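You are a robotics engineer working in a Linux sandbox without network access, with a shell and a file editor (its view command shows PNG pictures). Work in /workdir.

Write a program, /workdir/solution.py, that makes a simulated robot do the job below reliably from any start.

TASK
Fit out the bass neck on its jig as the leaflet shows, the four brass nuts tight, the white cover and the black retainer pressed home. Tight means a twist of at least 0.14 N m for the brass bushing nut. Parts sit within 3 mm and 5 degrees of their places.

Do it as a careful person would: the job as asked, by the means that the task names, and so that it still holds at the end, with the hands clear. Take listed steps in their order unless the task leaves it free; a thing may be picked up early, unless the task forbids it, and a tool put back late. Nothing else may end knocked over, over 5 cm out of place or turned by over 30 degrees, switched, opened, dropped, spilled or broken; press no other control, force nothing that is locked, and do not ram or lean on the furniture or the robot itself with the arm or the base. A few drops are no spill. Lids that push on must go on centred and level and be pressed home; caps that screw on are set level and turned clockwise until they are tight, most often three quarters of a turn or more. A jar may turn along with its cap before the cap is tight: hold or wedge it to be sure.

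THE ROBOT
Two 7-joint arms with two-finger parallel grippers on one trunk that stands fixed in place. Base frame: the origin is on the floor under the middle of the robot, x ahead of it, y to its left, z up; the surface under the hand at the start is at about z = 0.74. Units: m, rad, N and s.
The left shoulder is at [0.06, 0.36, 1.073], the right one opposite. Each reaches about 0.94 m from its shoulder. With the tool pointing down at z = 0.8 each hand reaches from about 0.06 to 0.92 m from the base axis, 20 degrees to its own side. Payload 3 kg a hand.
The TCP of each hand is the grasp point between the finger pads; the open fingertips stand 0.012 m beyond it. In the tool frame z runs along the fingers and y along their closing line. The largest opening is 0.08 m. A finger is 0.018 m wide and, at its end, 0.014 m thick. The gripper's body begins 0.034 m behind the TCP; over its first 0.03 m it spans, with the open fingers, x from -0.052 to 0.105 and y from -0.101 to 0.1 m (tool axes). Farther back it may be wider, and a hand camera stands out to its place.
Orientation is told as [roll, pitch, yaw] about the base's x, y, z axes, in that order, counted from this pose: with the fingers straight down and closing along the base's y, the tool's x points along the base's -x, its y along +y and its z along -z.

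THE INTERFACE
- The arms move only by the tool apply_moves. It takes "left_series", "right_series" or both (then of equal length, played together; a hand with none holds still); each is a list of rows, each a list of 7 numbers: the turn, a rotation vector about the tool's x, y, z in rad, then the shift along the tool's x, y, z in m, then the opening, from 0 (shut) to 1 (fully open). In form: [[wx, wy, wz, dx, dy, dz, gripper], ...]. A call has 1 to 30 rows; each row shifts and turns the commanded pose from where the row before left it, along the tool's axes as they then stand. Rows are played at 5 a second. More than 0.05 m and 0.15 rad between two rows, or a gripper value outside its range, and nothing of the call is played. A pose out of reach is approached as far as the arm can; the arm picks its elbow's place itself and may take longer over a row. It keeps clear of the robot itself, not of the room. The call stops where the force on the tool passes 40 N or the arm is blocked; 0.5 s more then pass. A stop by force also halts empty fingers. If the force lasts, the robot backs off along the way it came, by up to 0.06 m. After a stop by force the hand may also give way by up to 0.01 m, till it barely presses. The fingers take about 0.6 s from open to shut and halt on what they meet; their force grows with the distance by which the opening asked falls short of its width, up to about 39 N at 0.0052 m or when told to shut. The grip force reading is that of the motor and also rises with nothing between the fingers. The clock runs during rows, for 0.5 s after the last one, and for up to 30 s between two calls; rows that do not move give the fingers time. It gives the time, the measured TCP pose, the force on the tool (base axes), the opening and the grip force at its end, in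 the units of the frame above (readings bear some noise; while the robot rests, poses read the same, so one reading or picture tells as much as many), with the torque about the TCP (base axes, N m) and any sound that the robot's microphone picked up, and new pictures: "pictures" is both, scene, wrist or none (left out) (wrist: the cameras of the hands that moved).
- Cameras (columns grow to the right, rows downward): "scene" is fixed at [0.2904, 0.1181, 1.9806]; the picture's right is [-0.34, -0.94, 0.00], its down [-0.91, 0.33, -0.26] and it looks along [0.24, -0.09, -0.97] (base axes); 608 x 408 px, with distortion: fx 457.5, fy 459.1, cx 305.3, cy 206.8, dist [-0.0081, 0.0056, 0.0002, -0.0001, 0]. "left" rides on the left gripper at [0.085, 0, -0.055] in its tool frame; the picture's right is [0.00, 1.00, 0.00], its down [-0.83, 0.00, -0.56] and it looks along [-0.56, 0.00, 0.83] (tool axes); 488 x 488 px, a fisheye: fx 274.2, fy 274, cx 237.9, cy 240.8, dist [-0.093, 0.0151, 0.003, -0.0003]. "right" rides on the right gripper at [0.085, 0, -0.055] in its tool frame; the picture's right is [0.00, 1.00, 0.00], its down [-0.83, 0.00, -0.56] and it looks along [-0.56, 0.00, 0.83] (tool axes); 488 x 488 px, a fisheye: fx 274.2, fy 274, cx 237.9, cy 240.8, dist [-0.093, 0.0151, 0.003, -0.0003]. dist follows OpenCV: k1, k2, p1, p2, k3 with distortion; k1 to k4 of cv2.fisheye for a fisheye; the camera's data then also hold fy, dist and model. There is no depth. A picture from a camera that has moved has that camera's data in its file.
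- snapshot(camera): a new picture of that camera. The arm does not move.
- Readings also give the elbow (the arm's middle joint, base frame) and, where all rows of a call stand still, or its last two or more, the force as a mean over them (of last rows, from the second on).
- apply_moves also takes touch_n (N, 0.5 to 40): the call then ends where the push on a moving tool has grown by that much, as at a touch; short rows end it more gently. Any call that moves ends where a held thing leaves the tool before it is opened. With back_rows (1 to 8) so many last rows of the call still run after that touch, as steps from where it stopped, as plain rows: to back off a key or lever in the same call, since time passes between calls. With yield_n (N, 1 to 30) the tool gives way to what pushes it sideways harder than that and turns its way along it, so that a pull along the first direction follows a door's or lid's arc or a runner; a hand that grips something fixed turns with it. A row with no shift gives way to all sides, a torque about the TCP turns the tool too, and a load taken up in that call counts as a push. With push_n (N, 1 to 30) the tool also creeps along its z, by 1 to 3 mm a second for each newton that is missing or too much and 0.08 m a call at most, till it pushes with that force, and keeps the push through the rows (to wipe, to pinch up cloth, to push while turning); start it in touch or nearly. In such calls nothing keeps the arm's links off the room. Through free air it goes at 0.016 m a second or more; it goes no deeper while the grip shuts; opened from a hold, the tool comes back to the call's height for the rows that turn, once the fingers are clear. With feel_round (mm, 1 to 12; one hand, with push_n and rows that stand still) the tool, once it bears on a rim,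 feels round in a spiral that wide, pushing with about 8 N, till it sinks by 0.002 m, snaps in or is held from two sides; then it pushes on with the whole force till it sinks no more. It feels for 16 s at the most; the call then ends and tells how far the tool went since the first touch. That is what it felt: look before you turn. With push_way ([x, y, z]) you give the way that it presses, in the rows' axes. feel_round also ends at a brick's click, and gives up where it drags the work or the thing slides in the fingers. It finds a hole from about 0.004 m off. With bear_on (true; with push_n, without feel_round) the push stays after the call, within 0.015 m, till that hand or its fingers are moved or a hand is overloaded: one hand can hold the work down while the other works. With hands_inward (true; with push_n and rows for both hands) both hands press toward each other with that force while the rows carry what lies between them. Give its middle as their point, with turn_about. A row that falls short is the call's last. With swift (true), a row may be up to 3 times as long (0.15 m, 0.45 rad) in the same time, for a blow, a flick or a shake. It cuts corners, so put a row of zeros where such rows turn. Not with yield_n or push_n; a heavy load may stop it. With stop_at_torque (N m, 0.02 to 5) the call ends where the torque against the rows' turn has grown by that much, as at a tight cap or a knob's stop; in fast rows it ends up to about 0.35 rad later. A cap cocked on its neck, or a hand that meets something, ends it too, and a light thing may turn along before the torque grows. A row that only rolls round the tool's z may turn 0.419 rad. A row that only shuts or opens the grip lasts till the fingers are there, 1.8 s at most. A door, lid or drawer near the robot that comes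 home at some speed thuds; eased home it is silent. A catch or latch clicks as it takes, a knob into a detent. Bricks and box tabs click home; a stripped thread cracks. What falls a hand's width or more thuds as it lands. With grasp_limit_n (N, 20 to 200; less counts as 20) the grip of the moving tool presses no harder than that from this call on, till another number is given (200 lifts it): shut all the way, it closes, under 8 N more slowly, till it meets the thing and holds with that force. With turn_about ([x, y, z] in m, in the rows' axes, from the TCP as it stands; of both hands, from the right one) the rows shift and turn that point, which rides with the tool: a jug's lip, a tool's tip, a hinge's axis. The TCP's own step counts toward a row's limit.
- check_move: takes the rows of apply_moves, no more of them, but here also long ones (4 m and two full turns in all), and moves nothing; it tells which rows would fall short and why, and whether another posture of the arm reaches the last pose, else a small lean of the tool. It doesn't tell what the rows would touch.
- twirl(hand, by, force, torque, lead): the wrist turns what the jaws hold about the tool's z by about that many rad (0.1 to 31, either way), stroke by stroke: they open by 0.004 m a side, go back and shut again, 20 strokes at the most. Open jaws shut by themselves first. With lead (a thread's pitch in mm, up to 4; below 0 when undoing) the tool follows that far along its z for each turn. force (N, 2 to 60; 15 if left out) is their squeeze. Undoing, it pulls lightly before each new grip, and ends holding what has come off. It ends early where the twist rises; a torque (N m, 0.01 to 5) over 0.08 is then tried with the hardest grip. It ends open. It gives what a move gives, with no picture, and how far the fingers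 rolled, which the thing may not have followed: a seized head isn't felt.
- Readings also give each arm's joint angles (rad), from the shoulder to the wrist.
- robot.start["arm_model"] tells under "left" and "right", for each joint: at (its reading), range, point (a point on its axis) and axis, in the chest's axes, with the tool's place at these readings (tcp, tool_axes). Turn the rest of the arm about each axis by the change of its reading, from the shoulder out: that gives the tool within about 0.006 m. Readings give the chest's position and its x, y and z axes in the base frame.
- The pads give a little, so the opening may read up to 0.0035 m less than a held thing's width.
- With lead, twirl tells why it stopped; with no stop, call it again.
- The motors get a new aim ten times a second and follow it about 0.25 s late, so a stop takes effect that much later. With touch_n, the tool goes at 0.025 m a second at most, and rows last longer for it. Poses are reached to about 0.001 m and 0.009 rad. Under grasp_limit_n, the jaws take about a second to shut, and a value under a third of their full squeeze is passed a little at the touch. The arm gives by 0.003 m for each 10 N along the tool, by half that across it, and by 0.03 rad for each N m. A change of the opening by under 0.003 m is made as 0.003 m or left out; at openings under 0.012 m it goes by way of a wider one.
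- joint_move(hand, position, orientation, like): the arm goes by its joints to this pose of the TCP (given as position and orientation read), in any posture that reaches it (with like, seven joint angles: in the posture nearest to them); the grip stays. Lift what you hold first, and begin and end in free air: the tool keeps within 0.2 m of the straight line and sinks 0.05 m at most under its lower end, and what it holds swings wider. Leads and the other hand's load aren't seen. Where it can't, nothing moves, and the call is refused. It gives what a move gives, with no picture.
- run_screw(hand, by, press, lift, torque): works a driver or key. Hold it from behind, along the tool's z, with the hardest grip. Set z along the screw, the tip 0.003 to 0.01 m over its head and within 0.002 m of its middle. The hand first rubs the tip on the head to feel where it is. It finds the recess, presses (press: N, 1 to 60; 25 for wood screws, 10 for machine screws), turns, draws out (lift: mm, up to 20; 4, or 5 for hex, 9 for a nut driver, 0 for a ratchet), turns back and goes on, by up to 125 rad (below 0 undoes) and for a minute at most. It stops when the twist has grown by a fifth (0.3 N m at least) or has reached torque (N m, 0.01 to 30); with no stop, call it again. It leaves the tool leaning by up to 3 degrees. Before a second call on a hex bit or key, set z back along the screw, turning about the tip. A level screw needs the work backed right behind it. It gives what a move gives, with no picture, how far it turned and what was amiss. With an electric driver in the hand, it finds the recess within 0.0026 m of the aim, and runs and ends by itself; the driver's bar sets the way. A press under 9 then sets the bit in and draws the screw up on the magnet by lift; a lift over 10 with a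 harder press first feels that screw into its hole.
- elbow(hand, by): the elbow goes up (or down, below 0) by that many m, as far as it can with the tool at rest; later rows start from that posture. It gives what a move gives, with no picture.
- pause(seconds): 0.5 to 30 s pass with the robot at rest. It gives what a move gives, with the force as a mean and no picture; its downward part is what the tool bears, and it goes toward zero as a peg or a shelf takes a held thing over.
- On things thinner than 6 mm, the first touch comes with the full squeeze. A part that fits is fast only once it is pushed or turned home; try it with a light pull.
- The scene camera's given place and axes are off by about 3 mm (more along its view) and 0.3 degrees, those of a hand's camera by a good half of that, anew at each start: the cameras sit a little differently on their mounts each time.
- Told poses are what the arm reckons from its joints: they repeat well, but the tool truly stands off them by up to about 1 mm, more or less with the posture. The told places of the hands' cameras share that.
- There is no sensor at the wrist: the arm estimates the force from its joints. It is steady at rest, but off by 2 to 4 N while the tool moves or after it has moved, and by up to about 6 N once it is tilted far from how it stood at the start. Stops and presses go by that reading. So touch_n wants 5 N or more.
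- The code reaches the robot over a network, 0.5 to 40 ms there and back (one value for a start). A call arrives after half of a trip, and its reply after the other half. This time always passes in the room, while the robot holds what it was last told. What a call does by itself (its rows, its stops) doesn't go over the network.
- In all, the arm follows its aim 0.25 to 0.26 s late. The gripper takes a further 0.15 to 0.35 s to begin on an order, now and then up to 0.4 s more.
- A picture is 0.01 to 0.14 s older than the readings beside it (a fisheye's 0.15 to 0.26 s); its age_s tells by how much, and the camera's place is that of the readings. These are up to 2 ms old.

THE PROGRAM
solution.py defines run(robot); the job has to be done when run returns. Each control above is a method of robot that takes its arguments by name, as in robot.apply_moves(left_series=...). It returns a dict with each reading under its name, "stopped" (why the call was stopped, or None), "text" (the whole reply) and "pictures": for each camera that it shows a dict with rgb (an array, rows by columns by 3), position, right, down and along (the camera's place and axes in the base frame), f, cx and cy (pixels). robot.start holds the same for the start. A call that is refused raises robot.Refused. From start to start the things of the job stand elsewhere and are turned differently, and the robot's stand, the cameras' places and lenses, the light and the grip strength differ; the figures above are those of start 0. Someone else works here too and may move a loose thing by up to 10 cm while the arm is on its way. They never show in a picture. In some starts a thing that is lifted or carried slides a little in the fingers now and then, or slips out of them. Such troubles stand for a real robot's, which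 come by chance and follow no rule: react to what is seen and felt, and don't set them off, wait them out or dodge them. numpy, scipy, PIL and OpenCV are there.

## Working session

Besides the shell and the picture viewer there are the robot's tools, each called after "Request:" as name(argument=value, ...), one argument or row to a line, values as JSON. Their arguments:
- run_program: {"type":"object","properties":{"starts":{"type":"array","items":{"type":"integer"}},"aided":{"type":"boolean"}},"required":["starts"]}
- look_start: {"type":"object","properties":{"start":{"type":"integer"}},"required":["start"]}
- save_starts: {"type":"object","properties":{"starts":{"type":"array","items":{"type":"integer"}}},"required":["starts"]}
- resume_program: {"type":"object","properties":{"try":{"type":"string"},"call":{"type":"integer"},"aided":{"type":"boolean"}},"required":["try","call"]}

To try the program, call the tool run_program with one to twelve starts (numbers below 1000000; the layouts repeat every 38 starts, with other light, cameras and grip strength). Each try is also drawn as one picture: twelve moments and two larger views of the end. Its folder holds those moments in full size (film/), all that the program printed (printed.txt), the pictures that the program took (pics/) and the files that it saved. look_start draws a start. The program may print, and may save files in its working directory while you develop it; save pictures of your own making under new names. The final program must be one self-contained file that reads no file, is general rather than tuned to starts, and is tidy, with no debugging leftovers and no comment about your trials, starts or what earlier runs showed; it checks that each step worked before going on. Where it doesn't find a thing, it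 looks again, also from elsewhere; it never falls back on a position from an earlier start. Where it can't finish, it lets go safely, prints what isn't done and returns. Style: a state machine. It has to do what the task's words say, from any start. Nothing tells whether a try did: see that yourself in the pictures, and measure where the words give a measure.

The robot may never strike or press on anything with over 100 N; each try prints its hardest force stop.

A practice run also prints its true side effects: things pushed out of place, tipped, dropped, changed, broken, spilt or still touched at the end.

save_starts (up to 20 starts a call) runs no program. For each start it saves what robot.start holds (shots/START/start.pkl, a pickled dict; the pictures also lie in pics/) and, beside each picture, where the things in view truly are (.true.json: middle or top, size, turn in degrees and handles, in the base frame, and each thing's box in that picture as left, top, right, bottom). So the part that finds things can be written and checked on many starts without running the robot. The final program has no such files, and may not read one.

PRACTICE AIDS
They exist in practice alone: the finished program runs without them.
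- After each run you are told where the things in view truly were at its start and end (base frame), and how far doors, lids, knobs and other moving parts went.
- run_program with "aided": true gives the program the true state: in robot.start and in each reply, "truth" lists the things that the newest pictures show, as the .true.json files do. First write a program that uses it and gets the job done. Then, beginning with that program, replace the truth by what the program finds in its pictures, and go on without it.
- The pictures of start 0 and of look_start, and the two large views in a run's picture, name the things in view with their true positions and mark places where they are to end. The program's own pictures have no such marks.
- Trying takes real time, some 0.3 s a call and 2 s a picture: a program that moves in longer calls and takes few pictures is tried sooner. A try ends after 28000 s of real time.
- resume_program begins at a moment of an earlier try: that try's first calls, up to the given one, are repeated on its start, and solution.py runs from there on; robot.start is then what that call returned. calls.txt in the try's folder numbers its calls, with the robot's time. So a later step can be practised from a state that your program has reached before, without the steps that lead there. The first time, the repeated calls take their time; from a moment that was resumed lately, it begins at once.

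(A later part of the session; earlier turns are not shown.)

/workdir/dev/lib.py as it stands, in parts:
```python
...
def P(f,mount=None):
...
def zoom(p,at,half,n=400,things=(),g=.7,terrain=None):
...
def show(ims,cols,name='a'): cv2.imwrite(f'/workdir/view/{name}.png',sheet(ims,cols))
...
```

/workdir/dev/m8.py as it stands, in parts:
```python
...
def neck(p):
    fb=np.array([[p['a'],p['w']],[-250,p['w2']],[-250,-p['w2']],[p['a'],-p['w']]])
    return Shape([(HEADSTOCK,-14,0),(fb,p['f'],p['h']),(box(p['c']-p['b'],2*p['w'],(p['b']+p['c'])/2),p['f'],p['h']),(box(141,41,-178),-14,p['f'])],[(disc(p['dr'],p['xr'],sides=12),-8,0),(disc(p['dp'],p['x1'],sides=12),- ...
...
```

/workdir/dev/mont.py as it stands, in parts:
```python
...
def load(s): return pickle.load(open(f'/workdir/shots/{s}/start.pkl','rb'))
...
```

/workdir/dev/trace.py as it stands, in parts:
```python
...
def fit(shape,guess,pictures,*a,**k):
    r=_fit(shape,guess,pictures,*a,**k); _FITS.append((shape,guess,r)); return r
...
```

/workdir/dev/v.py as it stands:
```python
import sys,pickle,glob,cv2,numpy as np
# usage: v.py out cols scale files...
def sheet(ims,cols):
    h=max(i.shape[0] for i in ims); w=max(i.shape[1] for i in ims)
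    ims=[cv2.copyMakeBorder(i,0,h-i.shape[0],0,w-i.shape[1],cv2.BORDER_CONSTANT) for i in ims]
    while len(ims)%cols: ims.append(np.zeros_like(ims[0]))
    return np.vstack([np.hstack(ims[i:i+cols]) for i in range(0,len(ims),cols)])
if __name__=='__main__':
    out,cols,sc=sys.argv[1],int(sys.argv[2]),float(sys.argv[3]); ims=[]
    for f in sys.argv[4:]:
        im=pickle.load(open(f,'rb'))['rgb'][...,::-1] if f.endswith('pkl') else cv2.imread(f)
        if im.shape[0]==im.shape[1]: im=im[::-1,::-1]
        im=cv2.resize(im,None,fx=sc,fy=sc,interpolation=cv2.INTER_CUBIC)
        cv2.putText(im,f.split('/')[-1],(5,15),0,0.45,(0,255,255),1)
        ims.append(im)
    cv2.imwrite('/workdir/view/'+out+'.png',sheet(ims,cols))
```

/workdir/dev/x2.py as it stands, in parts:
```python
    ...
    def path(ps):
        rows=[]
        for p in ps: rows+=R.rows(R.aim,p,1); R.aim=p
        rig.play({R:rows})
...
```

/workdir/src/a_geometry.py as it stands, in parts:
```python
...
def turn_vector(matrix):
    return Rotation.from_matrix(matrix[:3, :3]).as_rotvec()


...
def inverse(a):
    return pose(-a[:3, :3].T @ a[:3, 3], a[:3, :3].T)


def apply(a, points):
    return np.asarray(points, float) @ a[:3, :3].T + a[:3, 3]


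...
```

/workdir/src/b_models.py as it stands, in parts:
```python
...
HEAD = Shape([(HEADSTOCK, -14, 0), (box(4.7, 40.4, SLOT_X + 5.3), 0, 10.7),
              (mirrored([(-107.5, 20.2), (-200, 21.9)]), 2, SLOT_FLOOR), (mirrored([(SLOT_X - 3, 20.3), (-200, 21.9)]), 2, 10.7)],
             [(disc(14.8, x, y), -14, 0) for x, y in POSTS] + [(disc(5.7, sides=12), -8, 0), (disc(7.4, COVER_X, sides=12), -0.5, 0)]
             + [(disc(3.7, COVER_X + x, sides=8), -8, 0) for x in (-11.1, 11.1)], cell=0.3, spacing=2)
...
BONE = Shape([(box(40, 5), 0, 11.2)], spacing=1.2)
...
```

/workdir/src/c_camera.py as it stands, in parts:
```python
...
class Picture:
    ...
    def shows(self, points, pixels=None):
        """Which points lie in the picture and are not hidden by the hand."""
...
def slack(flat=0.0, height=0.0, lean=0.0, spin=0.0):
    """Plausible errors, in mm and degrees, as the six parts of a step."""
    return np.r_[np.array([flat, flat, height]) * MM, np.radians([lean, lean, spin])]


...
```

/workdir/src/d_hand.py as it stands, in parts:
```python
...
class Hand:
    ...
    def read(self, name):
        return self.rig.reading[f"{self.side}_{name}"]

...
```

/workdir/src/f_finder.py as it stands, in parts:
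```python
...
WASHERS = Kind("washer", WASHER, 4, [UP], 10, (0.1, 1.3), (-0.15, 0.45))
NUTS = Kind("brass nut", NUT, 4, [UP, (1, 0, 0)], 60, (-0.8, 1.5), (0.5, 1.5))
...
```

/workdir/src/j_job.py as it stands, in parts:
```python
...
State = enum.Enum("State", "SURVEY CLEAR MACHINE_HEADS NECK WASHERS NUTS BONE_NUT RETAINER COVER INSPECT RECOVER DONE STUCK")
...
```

```bash
cd /workdir && sed -n '112,114p;126p;191,194p' runs/019_start6/log.txt | cut -c1-700; echo; grep "^53[4-6] " runs/019_start4/log.txt | cut -c1-700; echo; grep "^7[0-2] " runs/019_start4/log.txt | cut -c1-500; echo;  grep "^27[1-4] " runs/019_start6/log.txt | cut -c1-500; grep "40 N" runs/019_start5/log.txt | cut -c1-600
```

```text
112 t=240.9 apply_moves {'right_series': '7 rows sum [0.0031, 0.0193, 0.5188, -0.312, 0.0733, 0.0399] g=0.875'} -> stop=None position=[0.3724, 0.2321, 0.8073] orientation=[-0.003, 0.007, 1.585] force=[1.6, -2.0, -0.7] torque=[-0.07, 0.14, -0.05] width=0.0697 grasp_force=0.1 :: 
113 t=242.3 apply_moves {'left_series': '18 rows sum [-0.0804, 0.1017, 1.5679, -0.3863, -0.4188, 0.1943] g=1.000'} -> stop=None position=[0.3778, 0.3633, 1.0298] orientation=[0.003, 0.031, -0.471] force=[0.7, 0.4, 1.0] torque=[0.0, 0.09, 0.17] width=0.0801 grasp_force=0.1 :: left hand out of reach, approached as far as the arm can: row 4 (row 4: the arm would meet the other arm; short by 0.004 m and 0.017 rad)
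114 t=243.3 pause {'seconds': 0.5} -> stop=None position=[0.3723, 0.2321, 0.8074] orientation=[-0.002, 0.003, 1.588] force=[0.0, -1.5, -0.1] torque=[0.0, 0.11, -0.26] width=0.0697 grasp_force=0.1 :: 
126 t=263.0 apply_moves {'right_series': '7 rows sum [0.0279, -0.0961, -0.5402, -0.2812, 0.0907, 0.011] g=0.875'} -> stop=None position=[0.3758, 0.1023, 0.8179] orientation=[0.0, 0.042, 1.351] force=[1.3, -1.8, -0.8] torque=[0.11, -0.09, -0.16] width=0.0697 grasp_force=0.2 :: right hand out of reach, approached as far as the arm can: row 4 (row 4: joint 1, 2 at its end (1 is at the shoulder); short by 0.004 m and 0.017 rad)
191 t=362.2 apply_moves {'right_series': '1 rows sum [0.0, 0.0, 0.0, 0.0, 0.0, 0.0] g=0.000'} -> stop=None position=[0.5253, -0.2795, 0.7658] orientation=[0.002, -0.001, 0.257] force=[1.6, -1.1, -0.2] torque=[0.17, 0.0, -0.12] width=0.0204 grasp_force=31.6 :: 
192 t=363.1 apply_moves {'right_series': '2 rows sum [0.0, 0.0, 0.0, 0.0, 0.0, -0.015] g=0.000'} -> stop=None position=[0.5255, -0.2793, 0.7809] orientation=[0.002, -0.001, 0.257] force=[1.6, -0.6, -1.3] torque=[0.01, 0.14, -0.09] width=0.0204 grasp_force=32.5 :: 
193 t=364.9 apply_moves {'right_series': '12 rows sum [0.0031, 0.0015, -1.0479, -0.1182, 0.1109, -0.0704] g=0.000'} -> stop=stopped in row 7 (right hand): the held thing left the tool; the commanded pose is now the measured one position=[0.5301, -0.2249, 0.8495] orientation=[0.002, 0.004, 0.602] force=[0.9, -1.2, -1.1] torque=[0.03, -0.08, -0.03] width=0.0 grasp_force=25.5 :: stopped in row 7 (right hand): the held thing left the tool; the commanded pose is now the measured one
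194 t=366.0 pause {'seconds': 0.5} -> stop=None position=[0.5303, -0.2248, 0.8494] orientation=[0.002, 0.004, 0.602] force=[0.8, -1.3, -1.5] torque=[0.1, 0.02, -0.13] width=0.0 grasp_force=25.1 :: 

534 t=952.4 apply_moves {'right_series': '2 rows sum [0.0, 0.0, 0.0, -0.0, -0.0, -0.015] g=0.000'} -> stop=None position=[0.6171, -0.4832, 0.7696] orientation=[-0.007, -0.001, 1.058] force=[0.8, -0.9, -0.2] torque=[0.03, 0.11, 0.02] width=0.0185 grasp_force=25.0 :: 
535 t=956.6 apply_moves {'right_series': '21 rows sum [-0.0035, -0.0001, -0.2439, -0.4386, 0.2117, -0.088] g=0.000'} -> stop=stopped in row 18 (right hand): the held thing left the tool; the commanded pose is now the measured one position=[0.5974, -0.1076, 0.8553] orientation=[0.002, 0.004, 1.244] force=[0.3, 0.0, 0.4] torque=[-0.02, -0.01, 0.16] width=0.0115 grasp_force=0.0 :: heard: thud | stopped in row 18 (right hand): the held thing left the tool; the commanded pose is now the measured one
536 t=957.6 pause {'seconds': 0.5} -> stop=None position=[0.5977, -0.1074, 0.8548] orientation=[0.002, 0.004, 1.244] force=[0.6, 0.1, 0.4] torque=[-0.04, 0.02, 0.15] width=0.0 grasp_force=12.0 :: 

70 t=166.5 apply_moves {'right_series': '4 rows sum [0.0011, 0.0007, -0.0002, -0.0001, -0.0001, 0.015] g=0.340', 'touch_n': 7} -> stop=None position=[0.5392, -0.0479, 0.7542] orientation=[0.002, 0.0, 0.136] force=[0.1, 0.5, 1.6] torque=[-0.03, 0.01, -0.03] width=0.0273 grasp_force=0.0 :: 
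71 t=167.7 apply_moves {'right_series': '1 rows sum [0.0, 0.0, 0.0, 0.0, 0.0, 0.0] g=0.000'} -> stop=None position=[0.5393, -0.0479, 0.7544] orientation=[0.002, 0.0, 0.136] force=[0.2, -0.2, 2.2] torque=[-0.02, 0.03, -0.02] width=0.0178 grasp_force=36.2 :: 
72 t=169.1 apply_moves {'right_series': '1 rows sum [0.0, 0.0, 0.0, 0.0, 0.0, 0.0] g=0.340'} -> stop=None position=[0.5392, -0.0479, 0.7544] orientation=[0.002, 0.0, 0.136] force=[0.0, 0.2, 1.4] torque=[-0.02, 0.04, 0.01] width=0.0269 grasp_force=0.1 :: 

271 t=491.6 apply_moves {'right_series': '2 rows sum [0.0001, -0.0023, -0.0017, 0.0023, -0.0, 0.0295] g=0.357'} -> stop=None position=[0.3729, -0.1462, 0.7703] orientation=[0.0, 0.002, 1.314] force=[-0.2, -1.5, -0.8] torque=[-0.01, -0.11, -0.15] width=0.0291 grasp_force=0.1 :: 
272 t=492.7 apply_moves {'right_series': '3 rows sum [-0.0002, -0.0013, -0.0007, 0.0002, 0.0001, 0.0149] g=0.357', 'touch_n': 7} -> stop=None position=[0.3725, -0.1467, 0.7555] orientation=[0.002, -0.005, 1.313] force=[0.4, -1.7, 1.8] torque=[0.09, 0.16, -0.07] width=0.0291 grasp_force=0.1 :: 
273 t=493.9 apply_moves {'right_series': '1 rows sum [0.0, 0.0, 0.0, 0.0, 0.0, 0.0] g=0.000'} -> stop=None position=[0.3725, -0.1468, 0.7555] orientation=[0.002, -0.005, 1.313] force=[0.5, -1.8, 1.8] torque=[0.13, 0.16, -0.06] width=0.0 grasp_force=25.2 :: 
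274 t=495.0 apply_moves {'right_series': '1 rows sum [0.0, 0.0, 0.0, 0.0, 0.0, 0.0] g=0.357'} -> stop=None position=[0.3725, -0.1468, 0.7555] orientation=[0.002, -0.005, 1.313] force=[0.5, -1.8, 1.7] torque=[0.12, 0.15, -0.07] width=0.0291 grasp_force=0.0 :: 
1075 t=2163.5 apply_moves {'right_series': '8 rows sum [0.0, 0.0, 0.0, 0.0, 0.0, 0.0] g=0.000', 'push_n': 30, 'push_way': [0.003899410266678489, -0.004757532451316912, 0.9999810800632914]} -> stop=stopped in row 3 (right hand): the force on the tool passed its limit at 40 N (the readings are from after the stop); the commanded pose is now the measured one position=[0.5688, 0.1472, 0.8216] orientation=[0.005, -0.003, -0.002] force=[-2.8, -2.7, 1.4] torque=[0.36, -0.24, 0.01] width=0.0101 grasp_force=0.7 :: stops so far: 1, the hardest at 40 N | stopped in row 3 (right hand): the force on the to
1076 t=2164.6 apply_moves {'right_series': '3 rows sum [0.0, 0.0, 0.0, -0.0002, 0.0002, -0.042] g=0.000'} -> stop=None position=[0.5686, 0.1468, 0.8632] orientation=[0.007, -0.005, -0.002] force=[0.2, -2.5, 0.2] torque=[0.47, -0.08, -0.05] width=0.0 grasp_force=0.1 :: stops so far: 1, the hardest at 40 N
1077 t=2165.3 apply_moves {'right_series': '1 rows sum [0.0, 0.0, 0.0, 0.0, 0.0, 0.0] g=0.000'} -> stop=None position=[0.5685, 0.147, 0.8632] orientation=[0.007, -0.005, -0.002] force=[0.2, -2.5, 0.1] torque=[0.47, -0.08, -0.05] width=0.0 grasp_force=0.1 :: stops so far: 1, the hardest at 40 N
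1078 t=2168.5 apply_moves {'right_series': '12 rows sum [0.0801, 0.1089, -1.5695, -0.0011, 0.0054, -0.0099] g=1.000'} -> stop=None position=[0.5655, 0.1525, 0.873] orientation=[-0.002, 0.098, 1.576] force=[-0.6, -3.8, 0.1] torque=[0.55, -0.21, 0.04] width=0.0799 grasp_force=0.0 :: stops so far: 1, the hardest at 40 N
1079 t=2169.2 apply_moves {'right_series': '1 rows sum [0.0, 0.0, 0.0, 0.0, 0.0, 0.0] g=1.000'} -> stop=None position=[0.5654, 0.1526, 0.8729] orientation=[-0.002, 0.096, 1.571] force=[-0.5, -3.8, 0.1] torque=[0.54, -0.2, 0.05] width=0.0799 grasp_force=0.1 :: stops so far: 1, the hardest at 40 N
1080 t=2172.8 apply_moves {'right_series': '15 rows sum [0.2079, -0.0017, -2.0816, 0.0007, 0.0107, 0.0001] g=1.000'} -> stop=None position=[0.5595, 0.141, 0.8726] orientation=[-0.003, 0.105, -2.616] force=[-0.7, -0.1, 2.1] torque=[0.15, -0.1, 0.01] width=0.0799 grasp_force=0.1 :: stops so far: 1, the hardest at 40 N
1081 t=2173.5 apply_moves {'right_series': '1 rows sum [0.0, 0.0, 0.0, 0.0, 0.0, 0.0] g=1.000'} -> stop=None position=[0.5591, 0.1414, 0.8726] orientation=[-0.003, 0.105, -2.621] force=[-1.1, -1.1, 1.7] torque=[0.27, -0.1, 0.04] width=0.0799 grasp_force=0.0 :: stops so far: 1, the hardest at 40 N
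1082 t=2174.6 pause {'seconds': 0.5} -> stop=None position=[0.5591, 0.1414, 0.8726] orientation=[-0.003, 0.105, -2.621] force=[-1.1, -1.1, 1.8] torque=[0.26, -0.1, 0.04] width=0.0799 grasp_force=0.1 :: stops so far: 1, the hardest at 40 N
1083 t=2175.8 apply_moves {'right_series': '3 rows sum [0.0, 0.0, 0.0, 0.0041, -0.0001, -0.0398] g=1.000'} -> stop=None position=[0.5592, 0.1415, 0.9131] orientation=[-0.003, 0.105, -2.621] force=[-1.8, -3.8, 0.5] torque=[0.52, -0.23, -0.02] width=0.0799 grasp_force=0.0 :: stops so far: 1, the hardest at 40 N
1084 t=2177.4 apply_moves {'right_series': '4 rows sum [-0.0548, -0.0024, 0.5202, 0.0289, 0.007, 0.0248] g=1.000'} -> stop=None position=[0.5914, 0.1452, 0.8913] orientation=[0.002, 0.102, 3.14] force=[1.7, -2.2, -0.6] torque=[0.34, 0.11, 0.01] width=0.0799 grasp_force=0.1 :: stops so far: 1, the hardest at 40 N
1085 t=2178.2 apply_moves {'right_series': '1 rows sum [0.0, 0.0, 0.0, 0.0, 0.0, 0.0] g=1.000'} -> stop=None position=[0.5915, 0.145, 0.8912] orientation=[0.002, 0.103, 3.141] force=[1.7, -1.9, -0.5] torque=[0.32, 0.11, 0.01] width=0.0799 grasp_force=0.0 :: stops so far: 1, the hardest at 40 N
1086 t=2181.7 apply_moves {'right_series': '15 rows sum [-0.2097, -0.0015, 2.0839, -0.0026, 0.0369, -0.0002] g=1.000'} -> stop=None position=[0.5528, 0.1231, 0.8912] orientation=[0.004, 0.102, 1.043] force=[-0.2, -1.8, 0.2] torque=[0.33, -0.11, -0.05] width=0.0799 grasp_force=0.1 :: stops so far: 1, the hardest at 40 N
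1087 t=2182.5 apply_moves {'right_series': '1 rows sum [0.0, 0.0, 0.0, 0.0, 0.0, 0.0] g=1.000'} -> stop=None position=[0.5531, 0.123, 0.8913] orientation=[0.004, 0.101, 1.047] force=[0.2, -1.9, 0.2] torque=[0.34, -0.06, -0.07] width=0.0799 grasp_force=0.0 :: stops so far: 1, the hardest at 40 N
1088 t=2185.3 apply_moves {'right_series': '11 rows sum [-0.1582, -0.001, 1.5615, -0.0026, 0.0327, -0.0002] g=1.000'} -> stop=None position=[0.5441, 0.1582, 0.8913] orientation=[0.0, 0.107, -0.531] force=[-2.2, -1.6, 2.4] torque=[0.24, -0.29, 0.02] width=0.0799 grasp_force=0.0 :: stops so far: 1, the hardest at 40 N
1089 t=2186.1 apply_moves {'right_series': '1 rows sum [0.0, 0.0, 0.0, 0.0, 0.0, 0.0] g=1.000'} -> stop=None position=[0.5444, 0.1581, 0.8914] orientation=[0.0, 0.106, -0.527] force=[-2.2, -1.7, 2.5] torque=[0.27, -0.29, 0.01] width=0.0799 grasp_force=0.1 :: stops so far: 1, the hardest at 40 N
1090 t=2188.9 pause {'seconds': 0.5} -> stop=None position=[0.5444, 0.1581, 0.8914] orientation=[0.0, 0.106, -0.527] force=[-2.2, -1.8, 2.5] torque=[0.27, -0.3, 0.0] width=0.0799 grasp_force=0.1 :: stops so far: 1, the hardest at 40 N
1091 t=2192.8 apply_moves {'right_series': '16 rows sum [0.1165, -0.1118, -2.1024, -0.0189, -0.01, 0.0282] g=0.345'} -> stop=None position=[0.568, 0.1565, 0.8619] orientation=[-0.007, -0.005, 1.585] force=[-1.9, -2.5, 0.0] torque=[0.45, -0.22, 0.03] width=0.0274 grasp_force=0.1 :: stops so far: 1, the hardest at 40 N
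1092 t=2193.6 apply_moves {'right_series': '1 rows sum [0.0, 0.0, 0.0, 0.0, 0.0, 0.0] g=0.345'} -> stop=None position=[0.5681, 0.1566, 0.8619] orientation=[-0.007, -0.005, 1.582] force=[-1.8, -2.7, 0.1] torque=[0.47, -0.24, 0.04] width=0.0274 grasp_force=0.0 :: stops so far: 1, the hardest at 40 N
1093 t=2194.6 apply_moves {'right_series': '2 rows sum [-0.0001, 0.0018, 0.0017, -0.0002, 0.0005, 0.0302] g=0.345'} -> stop=None position=[0.5684, 0.157, 0.8321] orientation=[-0.009, 0.003, 1.581] force=[-1.3, -2.7, 2.3] torque=[0.45, -0.23, 0.01] width=0.0274 grasp_force=0.0 :: stops so far: 1, the hardest at 40 N
1094 t=2195.9 apply_moves {'right_series': '4 rows sum [-0.0007, -0.0015, 0.0004, 0.0001, 0.0003, 0.0152] g=0.345', 'touch_n': 7} -> stop=None position=[0.5679, 0.1568, 0.8167] orientation=[-0.009, 0.003, 1.581] force=[-0.4, -3.0, 0.6] torque=[0.41, -0.02, 0.07] width=0.0274 grasp_force=0.1 :: stops so far: 1, the hardest at 40 N
1095 t=2197.1 apply_moves {'right_series': '1 rows sum [0.0, 0.0, 0.0, 0.0, 0.0, 0.0] g=0.000'} -> stop=None position=[0.5679, 0.1568, 0.8166] orientation=[-0.009, 0.003, 1.581] force=[-0.3, -3.1, 0.5] torque=[0.42, -0.02, 0.07] width=0.0204 grasp_force=26.5 :: stops so far: 1, the hardest at 40 N
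1096 t=2198.0 apply_moves {'right_series': '2 rows sum [0.0, 0.0, 0.0, 0.0, -0.0001, -0.015] g=0.000'} -> stop=None position=[0.5678, 0.1566, 0.8321] orientation=[-0.009, 0.003, 1.579] force=[-1.6, -3.8, -1.2] torque=[0.56, -0.28, 0.01] width=0.0204 grasp_force=27.3 :: stops so far: 1, the hardest at 40 N
1097 t=2198.8 apply_moves {'right_series': '1 rows sum [-0.0114, -0.0033, 0.0064, 0.0013, 0.0019, -0.0229] g=0.000'} -> stop=None position=[0.5657, 0.1553, 0.8538] orientation=[0.002, -0.003, 1.57] force=[-2.8, -4.8, -0.4] torque=[0.64, -0.49, 0.05] width=0.0204 grasp_force=26.9 :: stops so far: 1, the hardest at 40 N
1098 t=2199.5 apply_moves {'right_series': '1 rows sum [0.0, 0.0, 0.0, 0.0, 0.0, 0.0] g=0.000'} -> stop=None position=[0.566, 0.1555, 0.8542] orientation=[0.002, -0.003, 1.572] force=[-2.8, -4.7, -0.5] torque=[0.63, -0.48, 0.03] width=0.0204 grasp_force=27.4 :: stops so far: 1, the hardest at 40 N
1099 t=2200.9 apply_moves {'right_series': '3 rows sum [-0.0013, 0.0118, 0.002, 0.0003, -0.0003, 0.0311] g=0.000'} -> stop=None position=[0.566, 0.1547, 0.8236] orientation=[0.009, 0.004, 1.571] force=[-2.2, -2.6, -0.1] torque=[0.49, -0.31, 0.0] width=0.0204 grasp_force=26.4 :: stops so far: 1, the hardest at 40 N
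1100 t=2202.3 apply_moves {'right_series': '4 rows sum [0.002, 0.0022, 0.0004, -0.0002, 0.0, 0.0001] g=0.000'} -> stop=None position=[0.5659, 0.1555, 0.8233] orientation=[0.0, 0.012, 1.57] force=[-1.0, -2.3, 0.4] torque=[0.36, -0.19, 0.03] width=0.0204 grasp_force=26.7 :: stops so far: 1, the hardest at 40 N
1101 t=2203.6 apply_moves {'right_series': '4 rows sum [-0.0016, -0.001, -0.0001, 0.0002, -0.0, 0.0] g=0.000'} -> stop=None position=[0.5655, 0.1552, 0.823] orientation=[0.009, 0.014, 1.571] force=[-1.2, -2.4, 1.0] torque=[0.4, -0.11, 0.05] width=0.0204 grasp_force=27.0 :: stops so far: 1, the hardest at 40 N
1102 t=2205.0 apply_moves {'right_series': '4 rows sum [0.002, -0.0018, 0.0003, 0.0001, -0.0002, -0.0001] g=0.000'} -> stop=None position=[0.5658, 0.1552, 0.8234] orientation=[0.002, 0.007, 1.571] force=[-1.1, -1.8, 0.4] torque=[0.34, -0.12, -0.01] width=0.0204 grasp_force=27.4 :: stops so far: 1, the hardest at 40 N
1103 t=2206.4 apply_moves {'right_series': '3 rows sum [0.0, 0.0, 0.0, -0.0001, -0.0, 0.0103] g=0.000', 'touch_n': 7} -> stop=stopped in row 3 (right hand): the force on the tool changed by as much as was asked; the commanded pose now lies on the row's line, as far along as the tool got position=[0.5655, 0.1554, 0.8162] orientation=[0.002, 0.007, 1.573] force=[-1.4, -1.5, 1.3] torque=[0.35, -0.26, 0.1] width=0.0204 grasp_force=27.2 :: stops so far: 1, the hardest at 40 N | stopped in row 3 (right hand): the force on the tool changed by as much as was asked; the commanded pose now lies on the r
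1104 t=2207.2 apply_moves {'right_series': '1 rows sum [-0.0012, 0.0015, 0.0025, 0.0003, -0.0004, 0.0031] g=0.000', 'touch_n': 7} -> stop=None position=[0.5663, 0.1555, 0.8164] orientation=[0.002, 0.005, 1.573] force=[-3.4, -1.0, 5.8] torque=[0.31, -0.23, 0.1] width=0.0204 grasp_force=26.9 :: stops so far: 1, the hardest at 40 N
< truncated lines 52-178 >
...force=19.5 :: stops so far: 1, the hardest at 40 N
1232 t=2571.7 apply_moves {'right_series': '14 rows sum [0.0, 0.0, 0.0, 0.0212, 0.0771, -0.0005] g=0.000', 'push_n': 5, 'push_way': [0.003506061284960808, 0.004898301872275098, 0.9999818569219314]} -> stop=None position=[0.488, 0.1286, 0.8077] orientation=[-0.003, -0.007, 1.568] force=[0.0, -2.4, -0.3] torque=[0.47, -0.09, -0.06] width=0.0 grasp_force=20.3 :: stops so far: 1, the hardest at 40 N
1233 t=2572.8 apply_moves {'right_series': '3 rows sum [0.0, 0.0, 0.0, -0.0002, -0.0002, -0.042] g=0.000'} -> stop=None position=[0.4885, 0.1286, 0.8496] orientation=[-0.003, -0.007, 1.568] force=[-0.2, -2.3, 0.7] torque=[0.43, -0.17, 0.04] width=0.0 grasp_force=20.0 :: stops so far: 1, the hardest at 40 N
1234 t=2573.6 apply_moves {'right_series': '1 rows sum [0.0, 0.0, 0.0, 0.0, 0.0, 0.0] g=0.000'} -> stop=None position=[0.4884, 0.1287, 0.8494] orientation=[-0.003, -0.007, 1.568] force=[-0.1, -2.4, 0.7] torque=[0.44, -0.15, 0.05] width=0.0 grasp_force=20.4 :: stops so far: 1, the hardest at 40 N
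1235 t=2575.0 apply_moves {'right_series': '1 rows sum [-0.0041, 0.106, -0.0037, -0.0082, -0.0001, -0.0262] g=1.000'} -> stop=None position=[0.4882, 0.137, 0.8757] orientation=[0.005, 0.105, 1.565] force=[-1.1, -1.9, -1.3] torque=[0.38, -0.34, -0.03] width=0.0799 grasp_force=0.0 :: stops so far: 1, the hardest at 40 N
1236 t=2575.7 apply_moves {'right_series': '1 rows sum [0.0, 0.0, 0.0, 0.0, 0.0, 0.0] g=1.000'} -> stop=None position=[0.4882, 0.137, 0.8758] orientation=[0.005, 0.105, 1.565] force=[-1.1, -1.9, -1.3] torque=[0.37, -0.34, -0.02] width=0.0799 grasp_force=0.0 :: stops so far: 1, the hardest at 40 N
1237 t=2579.3 apply_moves {'right_series': '15 rows sum [0.2124, 0.0013, -2.0845, 0.001, 0.0109, 0.0001] g=1.000'} -> stop=None position=[0.4824, 0.1253, 0.8757] orientation=[-0.005, 0.094, -2.619] force=[-0.6, -3.0, 1.9] torque=[0.62, -0.14, 0.0] width=0.0799 grasp_force=0.1 :: stops so far: 1, the hardest at 40 N
1238 t=2580.0 apply_moves {'right_series': '1 rows sum [0.0, 0.0, 0.0, 0.0, 0.0, 0.0] g=1.000'} -> stop=None position=[0.4821, 0.1254, 0.8755] orientation=[-0.005, 0.094, -2.623] force=[-1.1, -3.0, 2.1] torque=[0.61, -0.16, 0.04] width=0.0799 grasp_force=0.1 :: stops so far: 1, the hardest at 40 N
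1239 t=2582.8 apply_moves {'right_series': '5 rows sum [-0.0533, 0.0026, 0.5197, -0.0798, 0.1842, -0.0234] g=1.000'} -> stop=None position=[0.4603, -0.078, 0.8914] orientation=[0.0, 0.103, 3.14] force=[-1.4, -4.0, 0.3] torque=[0.71, -0.08, 0.2] width=0.0799 grasp_force=0.2 :: stops so far: 1, the hardest at 40 N
1240 t=2583.6 apply_moves {'right_series': '1 rows sum [0.0, 0.0, 0.0, 0.0, 0.0, 0.0] g=1.000'} -> stop=None position=[0.4602, -0.0776, 0.8916] orientation=[0.003, 0.101, 3.142] force=[-1.4, -4.0, 0.5] torque=[0.74, -0.1, 0.16] width=0.0799 grasp_force=0.1 :: stops so far: 1, the hardest at 40 N
1241 t=2587.2 apply_moves {'right_series': '15 rows sum [-0.2092, -0.0031, 2.0832, -0.0026, 0.0367, -0.0005] g=1.000'} -> stop=None position=[0.4215, -0.0993, 0.8915] orientation=[0.0, 0.098, 1.038] force=[0.5, -2.5, 1.7] torque=[0.54, -0.09, -0.09] width=0.0799 grasp_force=0.0 :: stops so far: 1, the hardest at 40 N
1242 t=2587.9 apply_moves {'right_series': '1 rows sum [0.0, 0.0, 0.0, 0.0, 0.0, 0.0] g=1.000'} -> stop=None position=[0.4215, -0.0993, 0.8914] orientation=[0.0, 0.099, 1.042] force=[0.5, -2.5, 1.8] torque=[0.54, -0.09, -0.1] width=0.0799 grasp_force=0.1 :: stops so far: 1, the hardest at 40 N
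1243 t=2590.7 apply_moves {'right_series': '11 rows sum [-0.1555, 0.0017, 1.5602, -0.0026, 0.0324, 0.0002] g=1.000'} -> stop=None position=[0.4126, -0.0648, 0.8912] orientation=[-0.007, 0.099, -0.529] force=[-1.8, -4.0, 0.3] torque=[0.6, -0.25, -0.07] width=0.0799 grasp_force=0.2 :: stops so far: 1, the hardest at 40 N
1244 t=2591.4 apply_moves {'right_series': '1 rows sum [0.0, 0.0, 0.0, 0.0, 0.0, 0.0] g=1.000'} -> stop=None position=[0.4128, -0.0648, 0.8913] orientation=[-0.007, 0.099, -0.525] force=[-1.8, -3.9, 0.2] torque=[0.6, -0.24, -0.08] width=0.0799 grasp_force=0.1 :: stops so far: 1, the hardest at 40 N
1245 t=2596.3 apply_moves {'right_series': '10 rows sum [-0.0547, -0.3013, -1.0441, -0.147, 0.1386, 0.0134] g=1.000'} -> stop=None position=[0.5755, 0.0727, 0.8859] orientation=[0.0, -0.194, 0.525] force=[-1.7, -1.7, -0.6] torque=[0.39, -0.19, -0.02] width=0.0799 grasp_force=0.0 :: stops so far: 1, the hardest at 40 N
1246 t=2597.0 apply_moves {'right_series': '1 rows sum [0.0, 0.0, 0.0, 0.0, 0.0, 0.0] g=1.000'} -> stop=None position=[0.5753, 0.0722, 0.8859] orientation=[0.0, -0.196, 0.52] force=[-1.3, -1.6, -0.6] torque=[0.34, -0.14, -0.04] width=0.0799 grasp_force=0.0 :: stops so far: 1, the hardest at 40 N
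1247 t=2600.2 apply_moves {'right_series': '13 rows sum [-0.077, 0.297, -1.5615, -0.0131, -0.0024, 0.0002] g=1.000'} -> stop=None position=[0.5823, 0.0848, 0.8866] orientation=[-0.001, 0.098, 2.098] force=[-2.1, -1.2, -0.3] torque=[0.33, -0.14, -0.01] width=0.0799 grasp_force=0.0 :: stops so far: 1, the hardest at 40 N
1248 t=2600.9 apply_moves {'right_series': '1 rows sum [0.0, 0.0, 0.0, 0.0, 0.0, 0.0] g=1.000'} -> stop=None position=[0.5825, 0.0847, 0.8867] orientation=[-0.002, 0.098, 2.095] force=[-2.1, -1.3, -0.3] torque=[0.34, -0.14, -0.01] width=0.0799 grasp_force=0.0 :: stops so far: 1, the hardest at 40 N
1249 t=2608.4 apply_moves {'right_series': '5 rows sum [-0.0533, 0.0013, 0.5219, 0.202, -0.0203, 0.0156] g=1.000'} -> stop=None position=[0.6647, -0.1029, 0.892] orientation=[-0.004, 0.101, 1.569] force=[-1.6, -1.5, 1.4] torque=[0.41, -0.27, 0.01] width=0.0799 grasp_force=0.0 :: stops so far: 1, the hardest at 40 N
1250 t=2609.2 apply_moves {'right_series': '1 rows sum [0.0, 0.0, 0.0, 0.0, 0.0, 0.0] g=1.000'} -> stop=None position=[0.665, -0.1037, 0.8914] orientation=[-0.002, 0.099, 1.569] force=[-1.5, -1.8, 1.2] torque=[0.47, -0.29, 0.04] width=0.0799 grasp_force=0.1 :: stops so far: 1, the hardest at 40 N
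1251 t=2612.7 apply_moves {'right_series': '15 rows sum [-0.2124, -0.0009, 2.0835, -0.0025, 0.0369, 0.0001] g=1.000'} -> stop=None position=[0.6428, -0.0649, 0.891] orientation=[0.0, 0.103, -0.529] force=[-0.6, -4.1, -1.0] torque=[0.64, -0.22, -0.04] width=0.0799 grasp_force=0.2 :: stops so far: 1, the hardest at 40 N
1252 t=2613.5 apply_moves {'right_series': '1 rows sum [0.0, 0.0, 0.0, 0.0, 0.0, 0.0] g=1.000'} -> stop=None position=[0.6427, -0.0648, 0.8911] orientation=[0.0, 0.103, -0.525] force=[-0.7, -3.9, -0.9] torque=[0.63, -0.22, -0.04] width=0.0799 grasp_force=0.1 :: stops so far: 1, the hardest at 40 N
1253 t=2619.8 apply_moves {'right_series': '29 rows sum [0.4197, 0.0016, -4.1708, -0.0014, -0.0184, -0.0003] g=1.000'} -> stop=None position=[0.6871, -0.0651, 0.8912] orientation=[0.0, 0.098, -2.616] force=[-0.8, -2.2, 0.0] torque=[0.38, -0.15, 0.0] width=0.0799 grasp_force=0.1 :: stops so far: 1, the hardest at 40 N
1254 t=2620.6 apply_moves {'right_series': '1 rows sum [0.0, 0.0, 0.0, 0.0, 0.0, 0.0] g=1.000'} -> stop=None position=[0.6868, -0.0648, 0.8913] orientation=[-0.001, 0.098, -2.62] force=[-0.9, -1.9, 0.2] torque=[0.37, -0.15, -0.01] width=0.0799 grasp_force=0.1 :: stops so far: 1, the hardest at 40 N
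1255 t=2630.2 apply_moves {'right_series': '5 rows sum [-0.051, 0.0019, 0.5223, -0.0997, -0.1782, -0.006] g=1.000'} -> stop=None position=[0.5354, 0.0749, 0.8879] orientation=[0.0, 0.103, 3.14] force=[-1.0, -2.3, 2.2] torque=[0.5, -0.24, -0.02] width=0.0799 grasp_force=0.1 :: stops so far: 1, the hardest at 40 N
1256 t=2630.9 apply_moves {'right_series': '1 rows sum [0.0, 0.0, 0.0, 0.0, 0.0, 0.0] g=1.000'} -> stop=None position=[0.5353, 0.0754, 0.8881] orientation=[-0.002, 0.101, -3.138] force=[-1.9, -2.0, 1.7] torque=[0.5, -0.33, -0.02] width=0.0799 grasp_force=0.0 :: stops so far: 1, the hardest at 40 N
1257 t=2634.5 apply_moves {'right_series': '15 rows sum [-0.2117, -0.0013, 2.0839, 0.0009, -0.011, 0.0003] g=1.000'} -> stop=None position=[0.5464, 0.0817, 0.8875] orientation=[0.005, 0.096, 1.048] force=[-1.1, -3.0, -0.6] torque=[0.51, -0.1, -0.06] width=0.0799 grasp_force=0.0 :: stops so far: 1, the hardest at 40 N
1258 t=2635.2 apply_moves {'right_series': '1 rows sum [0.0, 0.0, 0.0, 0.0, 0.0, 0.0] g=1.000'} -> stop=None position=[0.5463, 0.0818, 0.8874] orientation=[0.005, 0.096, 1.049] force=[-1.1, -3.1, -0.7] torque=[0.51, -0.1, -0.06] width=0.0799 grasp_force=0.2 :: stops so far: 1, the hardest at 40 N
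1259 t=2648.2 apply_moves {'right_series': '9 rows sum [-0.0505, 0.0012, 0.5203, 0.3785, -0.1764, 0.0338] g=1.000'} -> stop=None position=[0.4127, -0.3205, 0.8917] orientation=[0.002, 0.1, 0.522] force=[-2.4, -2.1, 0.6] torque=[0.32, -0.3, -0.05] width=0.0799 grasp_force=0.0 :: stops so far: 1, the hardest at 40 N
1260 t=2649.0 apply_moves {'right_series': '1 rows sum [0.0, 0.0, 0.0, 0.0, 0.0, 0.0] g=1.000'} -> stop=None position=[0.413, -0.32, 0.8917] orientation=[-0.002, 0.103, 0.522] force=[-2.8, -3.0, 0.7] torque=[0.4, -0.33, -0.04] width=0.0799 grasp_force=0.1 :: stops so far: 1, the hardest at 40 N
1261 t=2652.6 apply_moves {'right_series': '15 rows sum [0.2101, 0.0007, -2.0835, -0.0023, -0.037, 0.0002] g=1.000'} -> stop=None position=[0.4577, -0.3208, 0.8908] orientation=[-0.002, 0.098, 2.622] force=[-0.5, -1.0, 1.1] torque=[0.27, -0.05, 0.01] width=0.0799 grasp_force=0.0 :: stops so far: 1, the hardest at 40 N
1262 t=2653.4 apply_moves {'right_series': '1 rows sum [0.0, 0.0, 0.0, 0.0, 0.0, 0.0] g=1.000'} -> stop=None position=[0.4576, -0.3209, 0.8906] orientation=[0.0, 0.098, 2.62] force=[-0.8, -1.3, 0.8] torque=[0.31, -0.08, -0.01] width=0.0799 grasp_force=0.1 :: stops so far: 1, the hardest at 40 N
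1263 t=2659.2 apply_moves {'right_series': '26 rows sum [-0.3682, 0.0022, 3.6481, -0.0019, 0.0264, -0.0004] g=1.000'} -> stop=None position=[0.4222, -0.2851, 0.8912] orientation=[-0.002, 0.1, -1.052] force=[1.1, -1.4, 2.3] torque=[0.35, 0.06, -0.04] width=0.0799 grasp_force=0.1 :: stops so far: 1, the hardest at 40 N
1264 t=2660.0 apply_moves {'right_series': '1 rows sum [0.0, 0.0, 0.0, 0.0, 0.0, 0.0] g=1.000'} -> stop=None position=[0.4223, -0.2851, 0.8912] orientation=[-0.002, 0.1, -1.051] force=[1.1, -1.2, 2.2] torque=[0.33, 0.07, -0.03] width=0.0799 grasp_force=0.1 :: stops so far: 1, the hardest at 40 N
1265 t=2663.6 apply_moves {'right_series': '5 rows sum [0.0507, -0.0001, -0.5217, -0.1521, 0.1561, -0.0155] g=1.000'} -> stop=None position=[0.6428, -0.2954, 0.8907] orientation=[-0.005, 0.1, -0.527] force=[-3.3, -0.6, 0.6] torque=[0.33, -0.38, -0.03] width=0.0799 grasp_force=0.1 :: stops so far: 1, the hardest at 40 N
1266 t=2664.4 apply_moves {'right_series': '1 rows sum [0.0, 0.0, 0.0, 0.0, 0.0, 0.0] g=1.000'} -> stop=None position=[0.643, -0.2945, 0.8909] orientation=[-0.003, 0.098, -0.526] force=[-3.8, -1.1, 0.6] torque=[0.35, -0.46, -0.02] width=0.0799 grasp_force=0.0 :: stops so far: 1, the hardest at 40 N
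1267 t=2668.0 apply_moves {'right_series': '15 rows sum [0.205, -0.0014, -2.085, -0.0025, -0.0367, -0.0002] g=1.000'} -> stop=None position=[0.6645, -0.333, 0.8904] orientation=[0.004, 0.1, 1.574] force=[-1.6, -2.9, 1.3] torque=[0.43, -0.23, 0.04] width=0.0799 grasp_force=0.0 :: stops so far: 1, the hardest at 40 N
1268 t=2668.8 apply_moves {'right_series': '1 rows sum [0.0, 0.0, 0.0, 0.0, 0.0, 0.0] g=1.000'} -> stop=None position=[0.6648, -0.3329, 0.8906] orientation=[0.003, 0.1, 1.573] force=[-1.5, -2.9, 1.8] torque=[0.42, -0.21, 0.01] width=0.0799 grasp_force=0.0 :: stops so far: 1, the hardest at 40 N
1269 t=2671.6 apply_moves {'right_series': '11 rows sum [0.1575, 0.0012, -1.5625, -0.0024, -0.033, -0.0008] g=1.000'} -> stop=None position=[0.6908, -0.307, 0.892] orientation=[-0.005, 0.098, 3.142] force=[-2.3, -3.9, 0.9] torque=[0.63, -0.35, -0.06] width=0.0799 grasp_force=0.1 :: stops so far: 1, the hardest at 40 N
1270 t=2672.3 apply_moves {'right_series': '1 rows sum [0.0, 0.0, 0.0, 0.0, 0.0, 0.0] g=1.000'} -> stop=None position=[0.6908, -0.3067, 0.8917] orientation=[-0.004, 0.096, 3.142] force=[-2.1, -4.4, -0.4] torque=[0.68, -0.3, -0.03] width=0.0799 grasp_force=0.1 :: stops so far: 1, the hardest at 40 N
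1271 t=2677.7 apply_moves {'right_series': '11 rows sum [0.0508, -0.0008, -0.5208, -0.1135, -0.5086, -0.0107] g=1.000'} -> stop=None position=[0.458, 0.1664, 0.891] orientation=[0.003, 0.093, -2.621] force=[-1.4, -1.9, -0.3] torque=[0.36, -0.3, -0.04] width=0.0799 grasp_force=0.1 :: stops so far: 1, the hardest at 40 N
1272 t=2678.5 apply_moves {'right_series': '1 rows sum [0.0, 0.0, 0.0, 0.0, 0.0, 0.0] g=1.000'} -> stop=None position=[0.4581, 0.1663, 0.8915] orientation=[0.0, 0.096, -2.621] force=[-1.3, -1.3, 0.6] torque=[0.34, -0.28, -0.04] width=0.0799 grasp_force=0.1 :: stops so far: 1, the hardest at 40 N
1273 t=2682.0 apply_moves {'right_series': '15 rows sum [-0.2053, 0.0014, 2.0835, -0.0026, 0.0375, -0.0004] g=1.000'} -> stop=None position=[0.4358, 0.1267, 0.8918] orientation=[0.002, 0.096, 1.567] force=[-0.1, -1.1, 1.3] torque=[0.33, -0.02, -0.07] width=0.0799 grasp_force=0.1 :: stops so far: 1, the hardest at 40 N
1274 t=2682.8 apply_moves {'right_series': '1 rows sum [0.0, 0.0, 0.0, 0.0, 0.0, 0.0] g=1.000'} -> stop=None position=[0.4358, 0.1268, 0.8916] orientation=[0.002, 0.096, 1.572] force=[-0.1, -0.9, 1.3] torque=[0.31, -0.02, -0.08] width=0.0799 grasp_force=0.1 :: stops so far: 1, the hardest at 40 N
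1275 t=2686.3 apply_moves {'right_series': '15 rows sum [-0.2072, 0.0008, 2.0824, -0.0024, 0.0372, 0.0] g=1.000'} -> stop=None position=[0.4129, 0.1659, 0.8917] orientation=[0.002, 0.098, -0.527] force=[-1.2, -2.0, 1.9] torque=[0.42, -0.24, -0.13] width=0.0799 grasp_force=0.1 :: stops so far: 1, the hardest at 40 N
1276 t=2687.1 apply_moves {'right_series': '1 rows sum [0.0, 0.0, 0.0, 0.0, 0.0, 0.0] g=1.000'} -> stop=None position=[0.4127, 0.1659, 0.8916] orientation=[0.002, 0.098, -0.524] force=[-1.2, -2.0, 2.1] torque=[0.41, -0.25, -0.15] width=0.0799 grasp_force=0.2 :: stops so far: 1, the hardest at 40 N
1277 t=2689.6 pause {'seconds': 0.5} -> stop=None position=[0.4127, 0.1659, 0.8916] orientation=[0.002, 0.098, -0.524] force=[-1.1, -1.9, 2.1] torque=[0.41, -0.25, -0.14] width=0.0799 grasp_force=0.0 :: stops so far: 1, the hardest at 40 N
1278 t=2690.8 apply_moves {'right_series': '3 rows sum [0.0, 0.0, 0.0, 0.0039, 0.0, -0.0398] g=1.000'} -> stop=None position=[0.4123, 0.1654, 0.9318] orientation=[0.002, 0.098, -0.524] force=[-1.0, -1.1, -0.3] torque=[0.4, -0.15, 0.0] width=0.0799 grasp_force=0.0 :: stops so far: 1, the hardest at 40 N
1279 t=2694.6 apply_moves {'right_series': '16 rows sum [0.0263, -0.0978, -0.5229, -0.156, -0.6891, -0.1306] g=1.000'} -> stop=None position=[0.3799, -0.5502, 1.0492] orientation=[0.009, 0.002, 0.004] force=[1.5, -1.2, -0.3] torque=[0.37, 0.09, -0.08] width=0.0799 grasp_force=0.1 :: stops so far: 1, the hardest at 40 N
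```

```bash
cd /workdir && cat > dev/r1.py <<'E'
from lib import *
import re
def trace(run): return open(f'/workdir/runs/{run}/trace.txt').read().split('\n')
def pic(run,n): return P(glob.glob(f'/workdir/runs/{run}/p{n:04d}_*.pkl')[0])
def calls(run,pat): return [int(l[1:].split()[0]) for l in trace(run) if re.search(pat,l) and l.startswith('[')]
class _R: pass
def state(run,tag,i=0):
    f=sorted(glob.glob(f'/workdir/runs/{run}/state_*_{tag}.pkl'))[i]
    class U(pickle.Unpickler):
        def persistent_load(s,p): return _R() if p[0]=='robot' else State[p[1]] if p[0]=='state' else globals()[p[1]]
    return U(open(f,'rb')).load()[1]
def mmdeg(s): return f"{(s[:3]*1e3).round(2).tolist()} {np.degrees(s[3:]).round(2).tolist()}"
def rel(a,b):
    T=inverse(a)@b; return mmdeg(np.r_[T[:3,3],turn_vector(T)])
E
cat > dev/r2.py <<'E'
from r1 import *
for run in ('019_start4','019_start7','019_start5'):
    J=state(run,'WASHERS'); B=J.bench; N0=B.neck.place
    print(run,'neck0 rel jig',rel(B.jig,N0))
    ns=sorted(int(os.path.basename(f)[1:5]) for f in glob.glob(f'/workdir/runs/{run}/p*.pkl'))
    w,n1,n2=calls(run,'STATE WASHERS')[0],calls(run,'STATE NUTS')[0],calls(run,'STATE BONE')[0]
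    for name,a,b in (('washers',w-8,n1),('nuts',n1,n2),('after',n2-20,n2+130)):
        V=[pic(run,n) for n in ns if a<n<=b]; V=[v for v in V if np.linalg.norm(v.eye-N0[:3,3])<.22 and v.shows(N0[None,:3,3])[0]]
        f=fit(HEAD,N0,V,slack(3,3,1,1),(4,3,2,1.5,1.5)); print(' ',name,len(V),rel(B.jig,f.place),round(f.support,2))
E
cd dev && python3 r2.py
```

```text
019_start4 neck0 rel jig [0.1, 0.26, 23.34] [0.05, 0.05, -0.04]
  washers 13 [0.11, 0.69, 23.62] [0.25, 0.01, -0.02] 0.61
  nuts 18 [0.33, 0.71, 23.38] [0.19, 0.17, -0.08] 0.61
  after 16 [0.28, 0.56, 23.23] [0.14, 0.24, -0.0] 0.49
019_start7 neck0 rel jig [-0.38, -0.64, 23.1] [0.12, 0.04, -0.01]
  washers 15 [-0.5, -0.73, 23.2] [-0.25, -0.02, 0.01] 0.6
  nuts 18 [0.05, 0.23, 22.95] [-0.0, 0.17, 0.13] 0.56
  after 19 [0.13, 0.12, 23.06] [-0.11, 0.25, 0.15] 0.51
019_start5 neck0 rel jig [0.26, -0.22, 23.65] [-0.09, -0.19, 0.12]
  washers 16 [0.2, -0.41, 23.58] [0.12, -0.1, 0.08] 0.61
  nuts 21 [0.48, 0.69, 23.3] [-0.15, 0.12, 0.27] 0.61
  after 17 [0.42, 0.67, 23.31] [-0.19, 0.15, 0.28] 0.57
```

```bash
cd /workdir/dev && cat > r3.py <<'E'
from r1 import *
ims=[]; REF={}
for run in ('019_start4','019_start7','019_start5'):
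    J=state(run,'WASHERS'); B=J.bench; N0=B.neck.place
    ns=sorted(int(os.path.basename(f)[1:5]) for f in glob.glob(f'/workdir/runs/{run}/p*.pkl'))
    n2=calls(run,'STATE BONE')[0]
    V=[pic(run,n) for n in ns if n2-20<n<=n2+130]; V=[v for v in V if np.linalg.norm(v.eye-N0[:3,3])<.22 and v.shows(N0[None,:3,3])[0]]
    N=fit(HEAD,N0,V,slack(3,3,1,1),(4,3,2,1.5,1.5)).place; REF[run]=N
    for n in [n for n in calls(run,' base ') if n>n2][:6]:
        p=pic(run,n); f=fit(HEAD,N,[p],slack(1,.3,.05,.3),(4,3,2,1.5)); print(run,n,rel(N,f.place),round(f.support,2),f.count,'eye',(apply(inverse(N),p.eye)*1e3).round())
    if run=='019_start4':
        for n in (647,689):
            p=pic(run,n); ims.append(zoom(p,apply(N,[-.09,0,0]),.05,600,[(HEAD,N)]))
pickle.dump(REF,open('ref.pkl','wb'))
show(ims,2)
E
python3 r3.py
```

```text
019_start4 647 [-0.17, -1.07, 0.11] [-0.01, 0.0, -0.09] 0.58 768 eye [-118.  -85.  122.]
019_start4 665 [0.36, 0.25, 0.09] [0.01, -0.01, 0.05] 0.55 415 eye [ 80. -26. 115.]
019_start4 689 [0.26, -0.15, 0.35] [0.0, -0.04, -0.16] 0.42 500 eye [ -1.  -0. 109.]
019_start7 646 [-0.01, -0.13, 0.05] [-0.01, -0.0, -0.02] 0.53 757 eye [-116.  -83.  117.]
019_start7 654 [0.06, -0.18, 0.17] [-0.01, -0.0, -0.02] 0.52 758 eye [-115.  -82.  118.]
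019_start7 661 [-0.34, -0.29, 0.01] [-0.02, -0.0, -0.02] 0.54 748 eye [-114.  -82.  114.]
019_start7 673 [0.13, -0.18, 0.13] [-0.01, 0.0, -0.06] 0.53 755 eye [-114.  -82.  116.]
019_start7 693 [-0.04, 0.13, -0.15] [0.01, -0.02, 0.06] 0.53 409 eye [ 79. -22. 110.]
019_start7 726 [-0.03, -0.08, 0.3] [-0.0, -0.04, 0.04] 0.41 449 eye [ -7.  -1. 102.]
019_start5 661 [0.15, 1.13, 0.33] [-0.0, 0.0, 0.38] 0.53 796 eye [-116.   85.  122.]
019_start5 678 [0.12, -0.1, -0.14] [0.0, -0.01, -0.06] 0.58 568 eye [ 85.   2. 116.]
019_start5 752 [-0.15, -0.07, 0.03] [-0.0, 0.0, 0.01] 0.42 496 eye [ -2.   1. 109.]
019_start5 785 [-0.04, -0.02, -0.01] [-0.0, -0.01, 0.04] 0.43 498 eye [ -1.   1. 110.]
019_start5 899 [-0.55, 0.01, 0.51] [0.0, 0.0, -0.05] 0.43 509 eye [  0.   1. 109.]
019_start5 933 [-0.26, 0.24, 0.54] [-0.0, 0.01, 0.04] 0.43 494 eye [ -1.   1. 110.]
```

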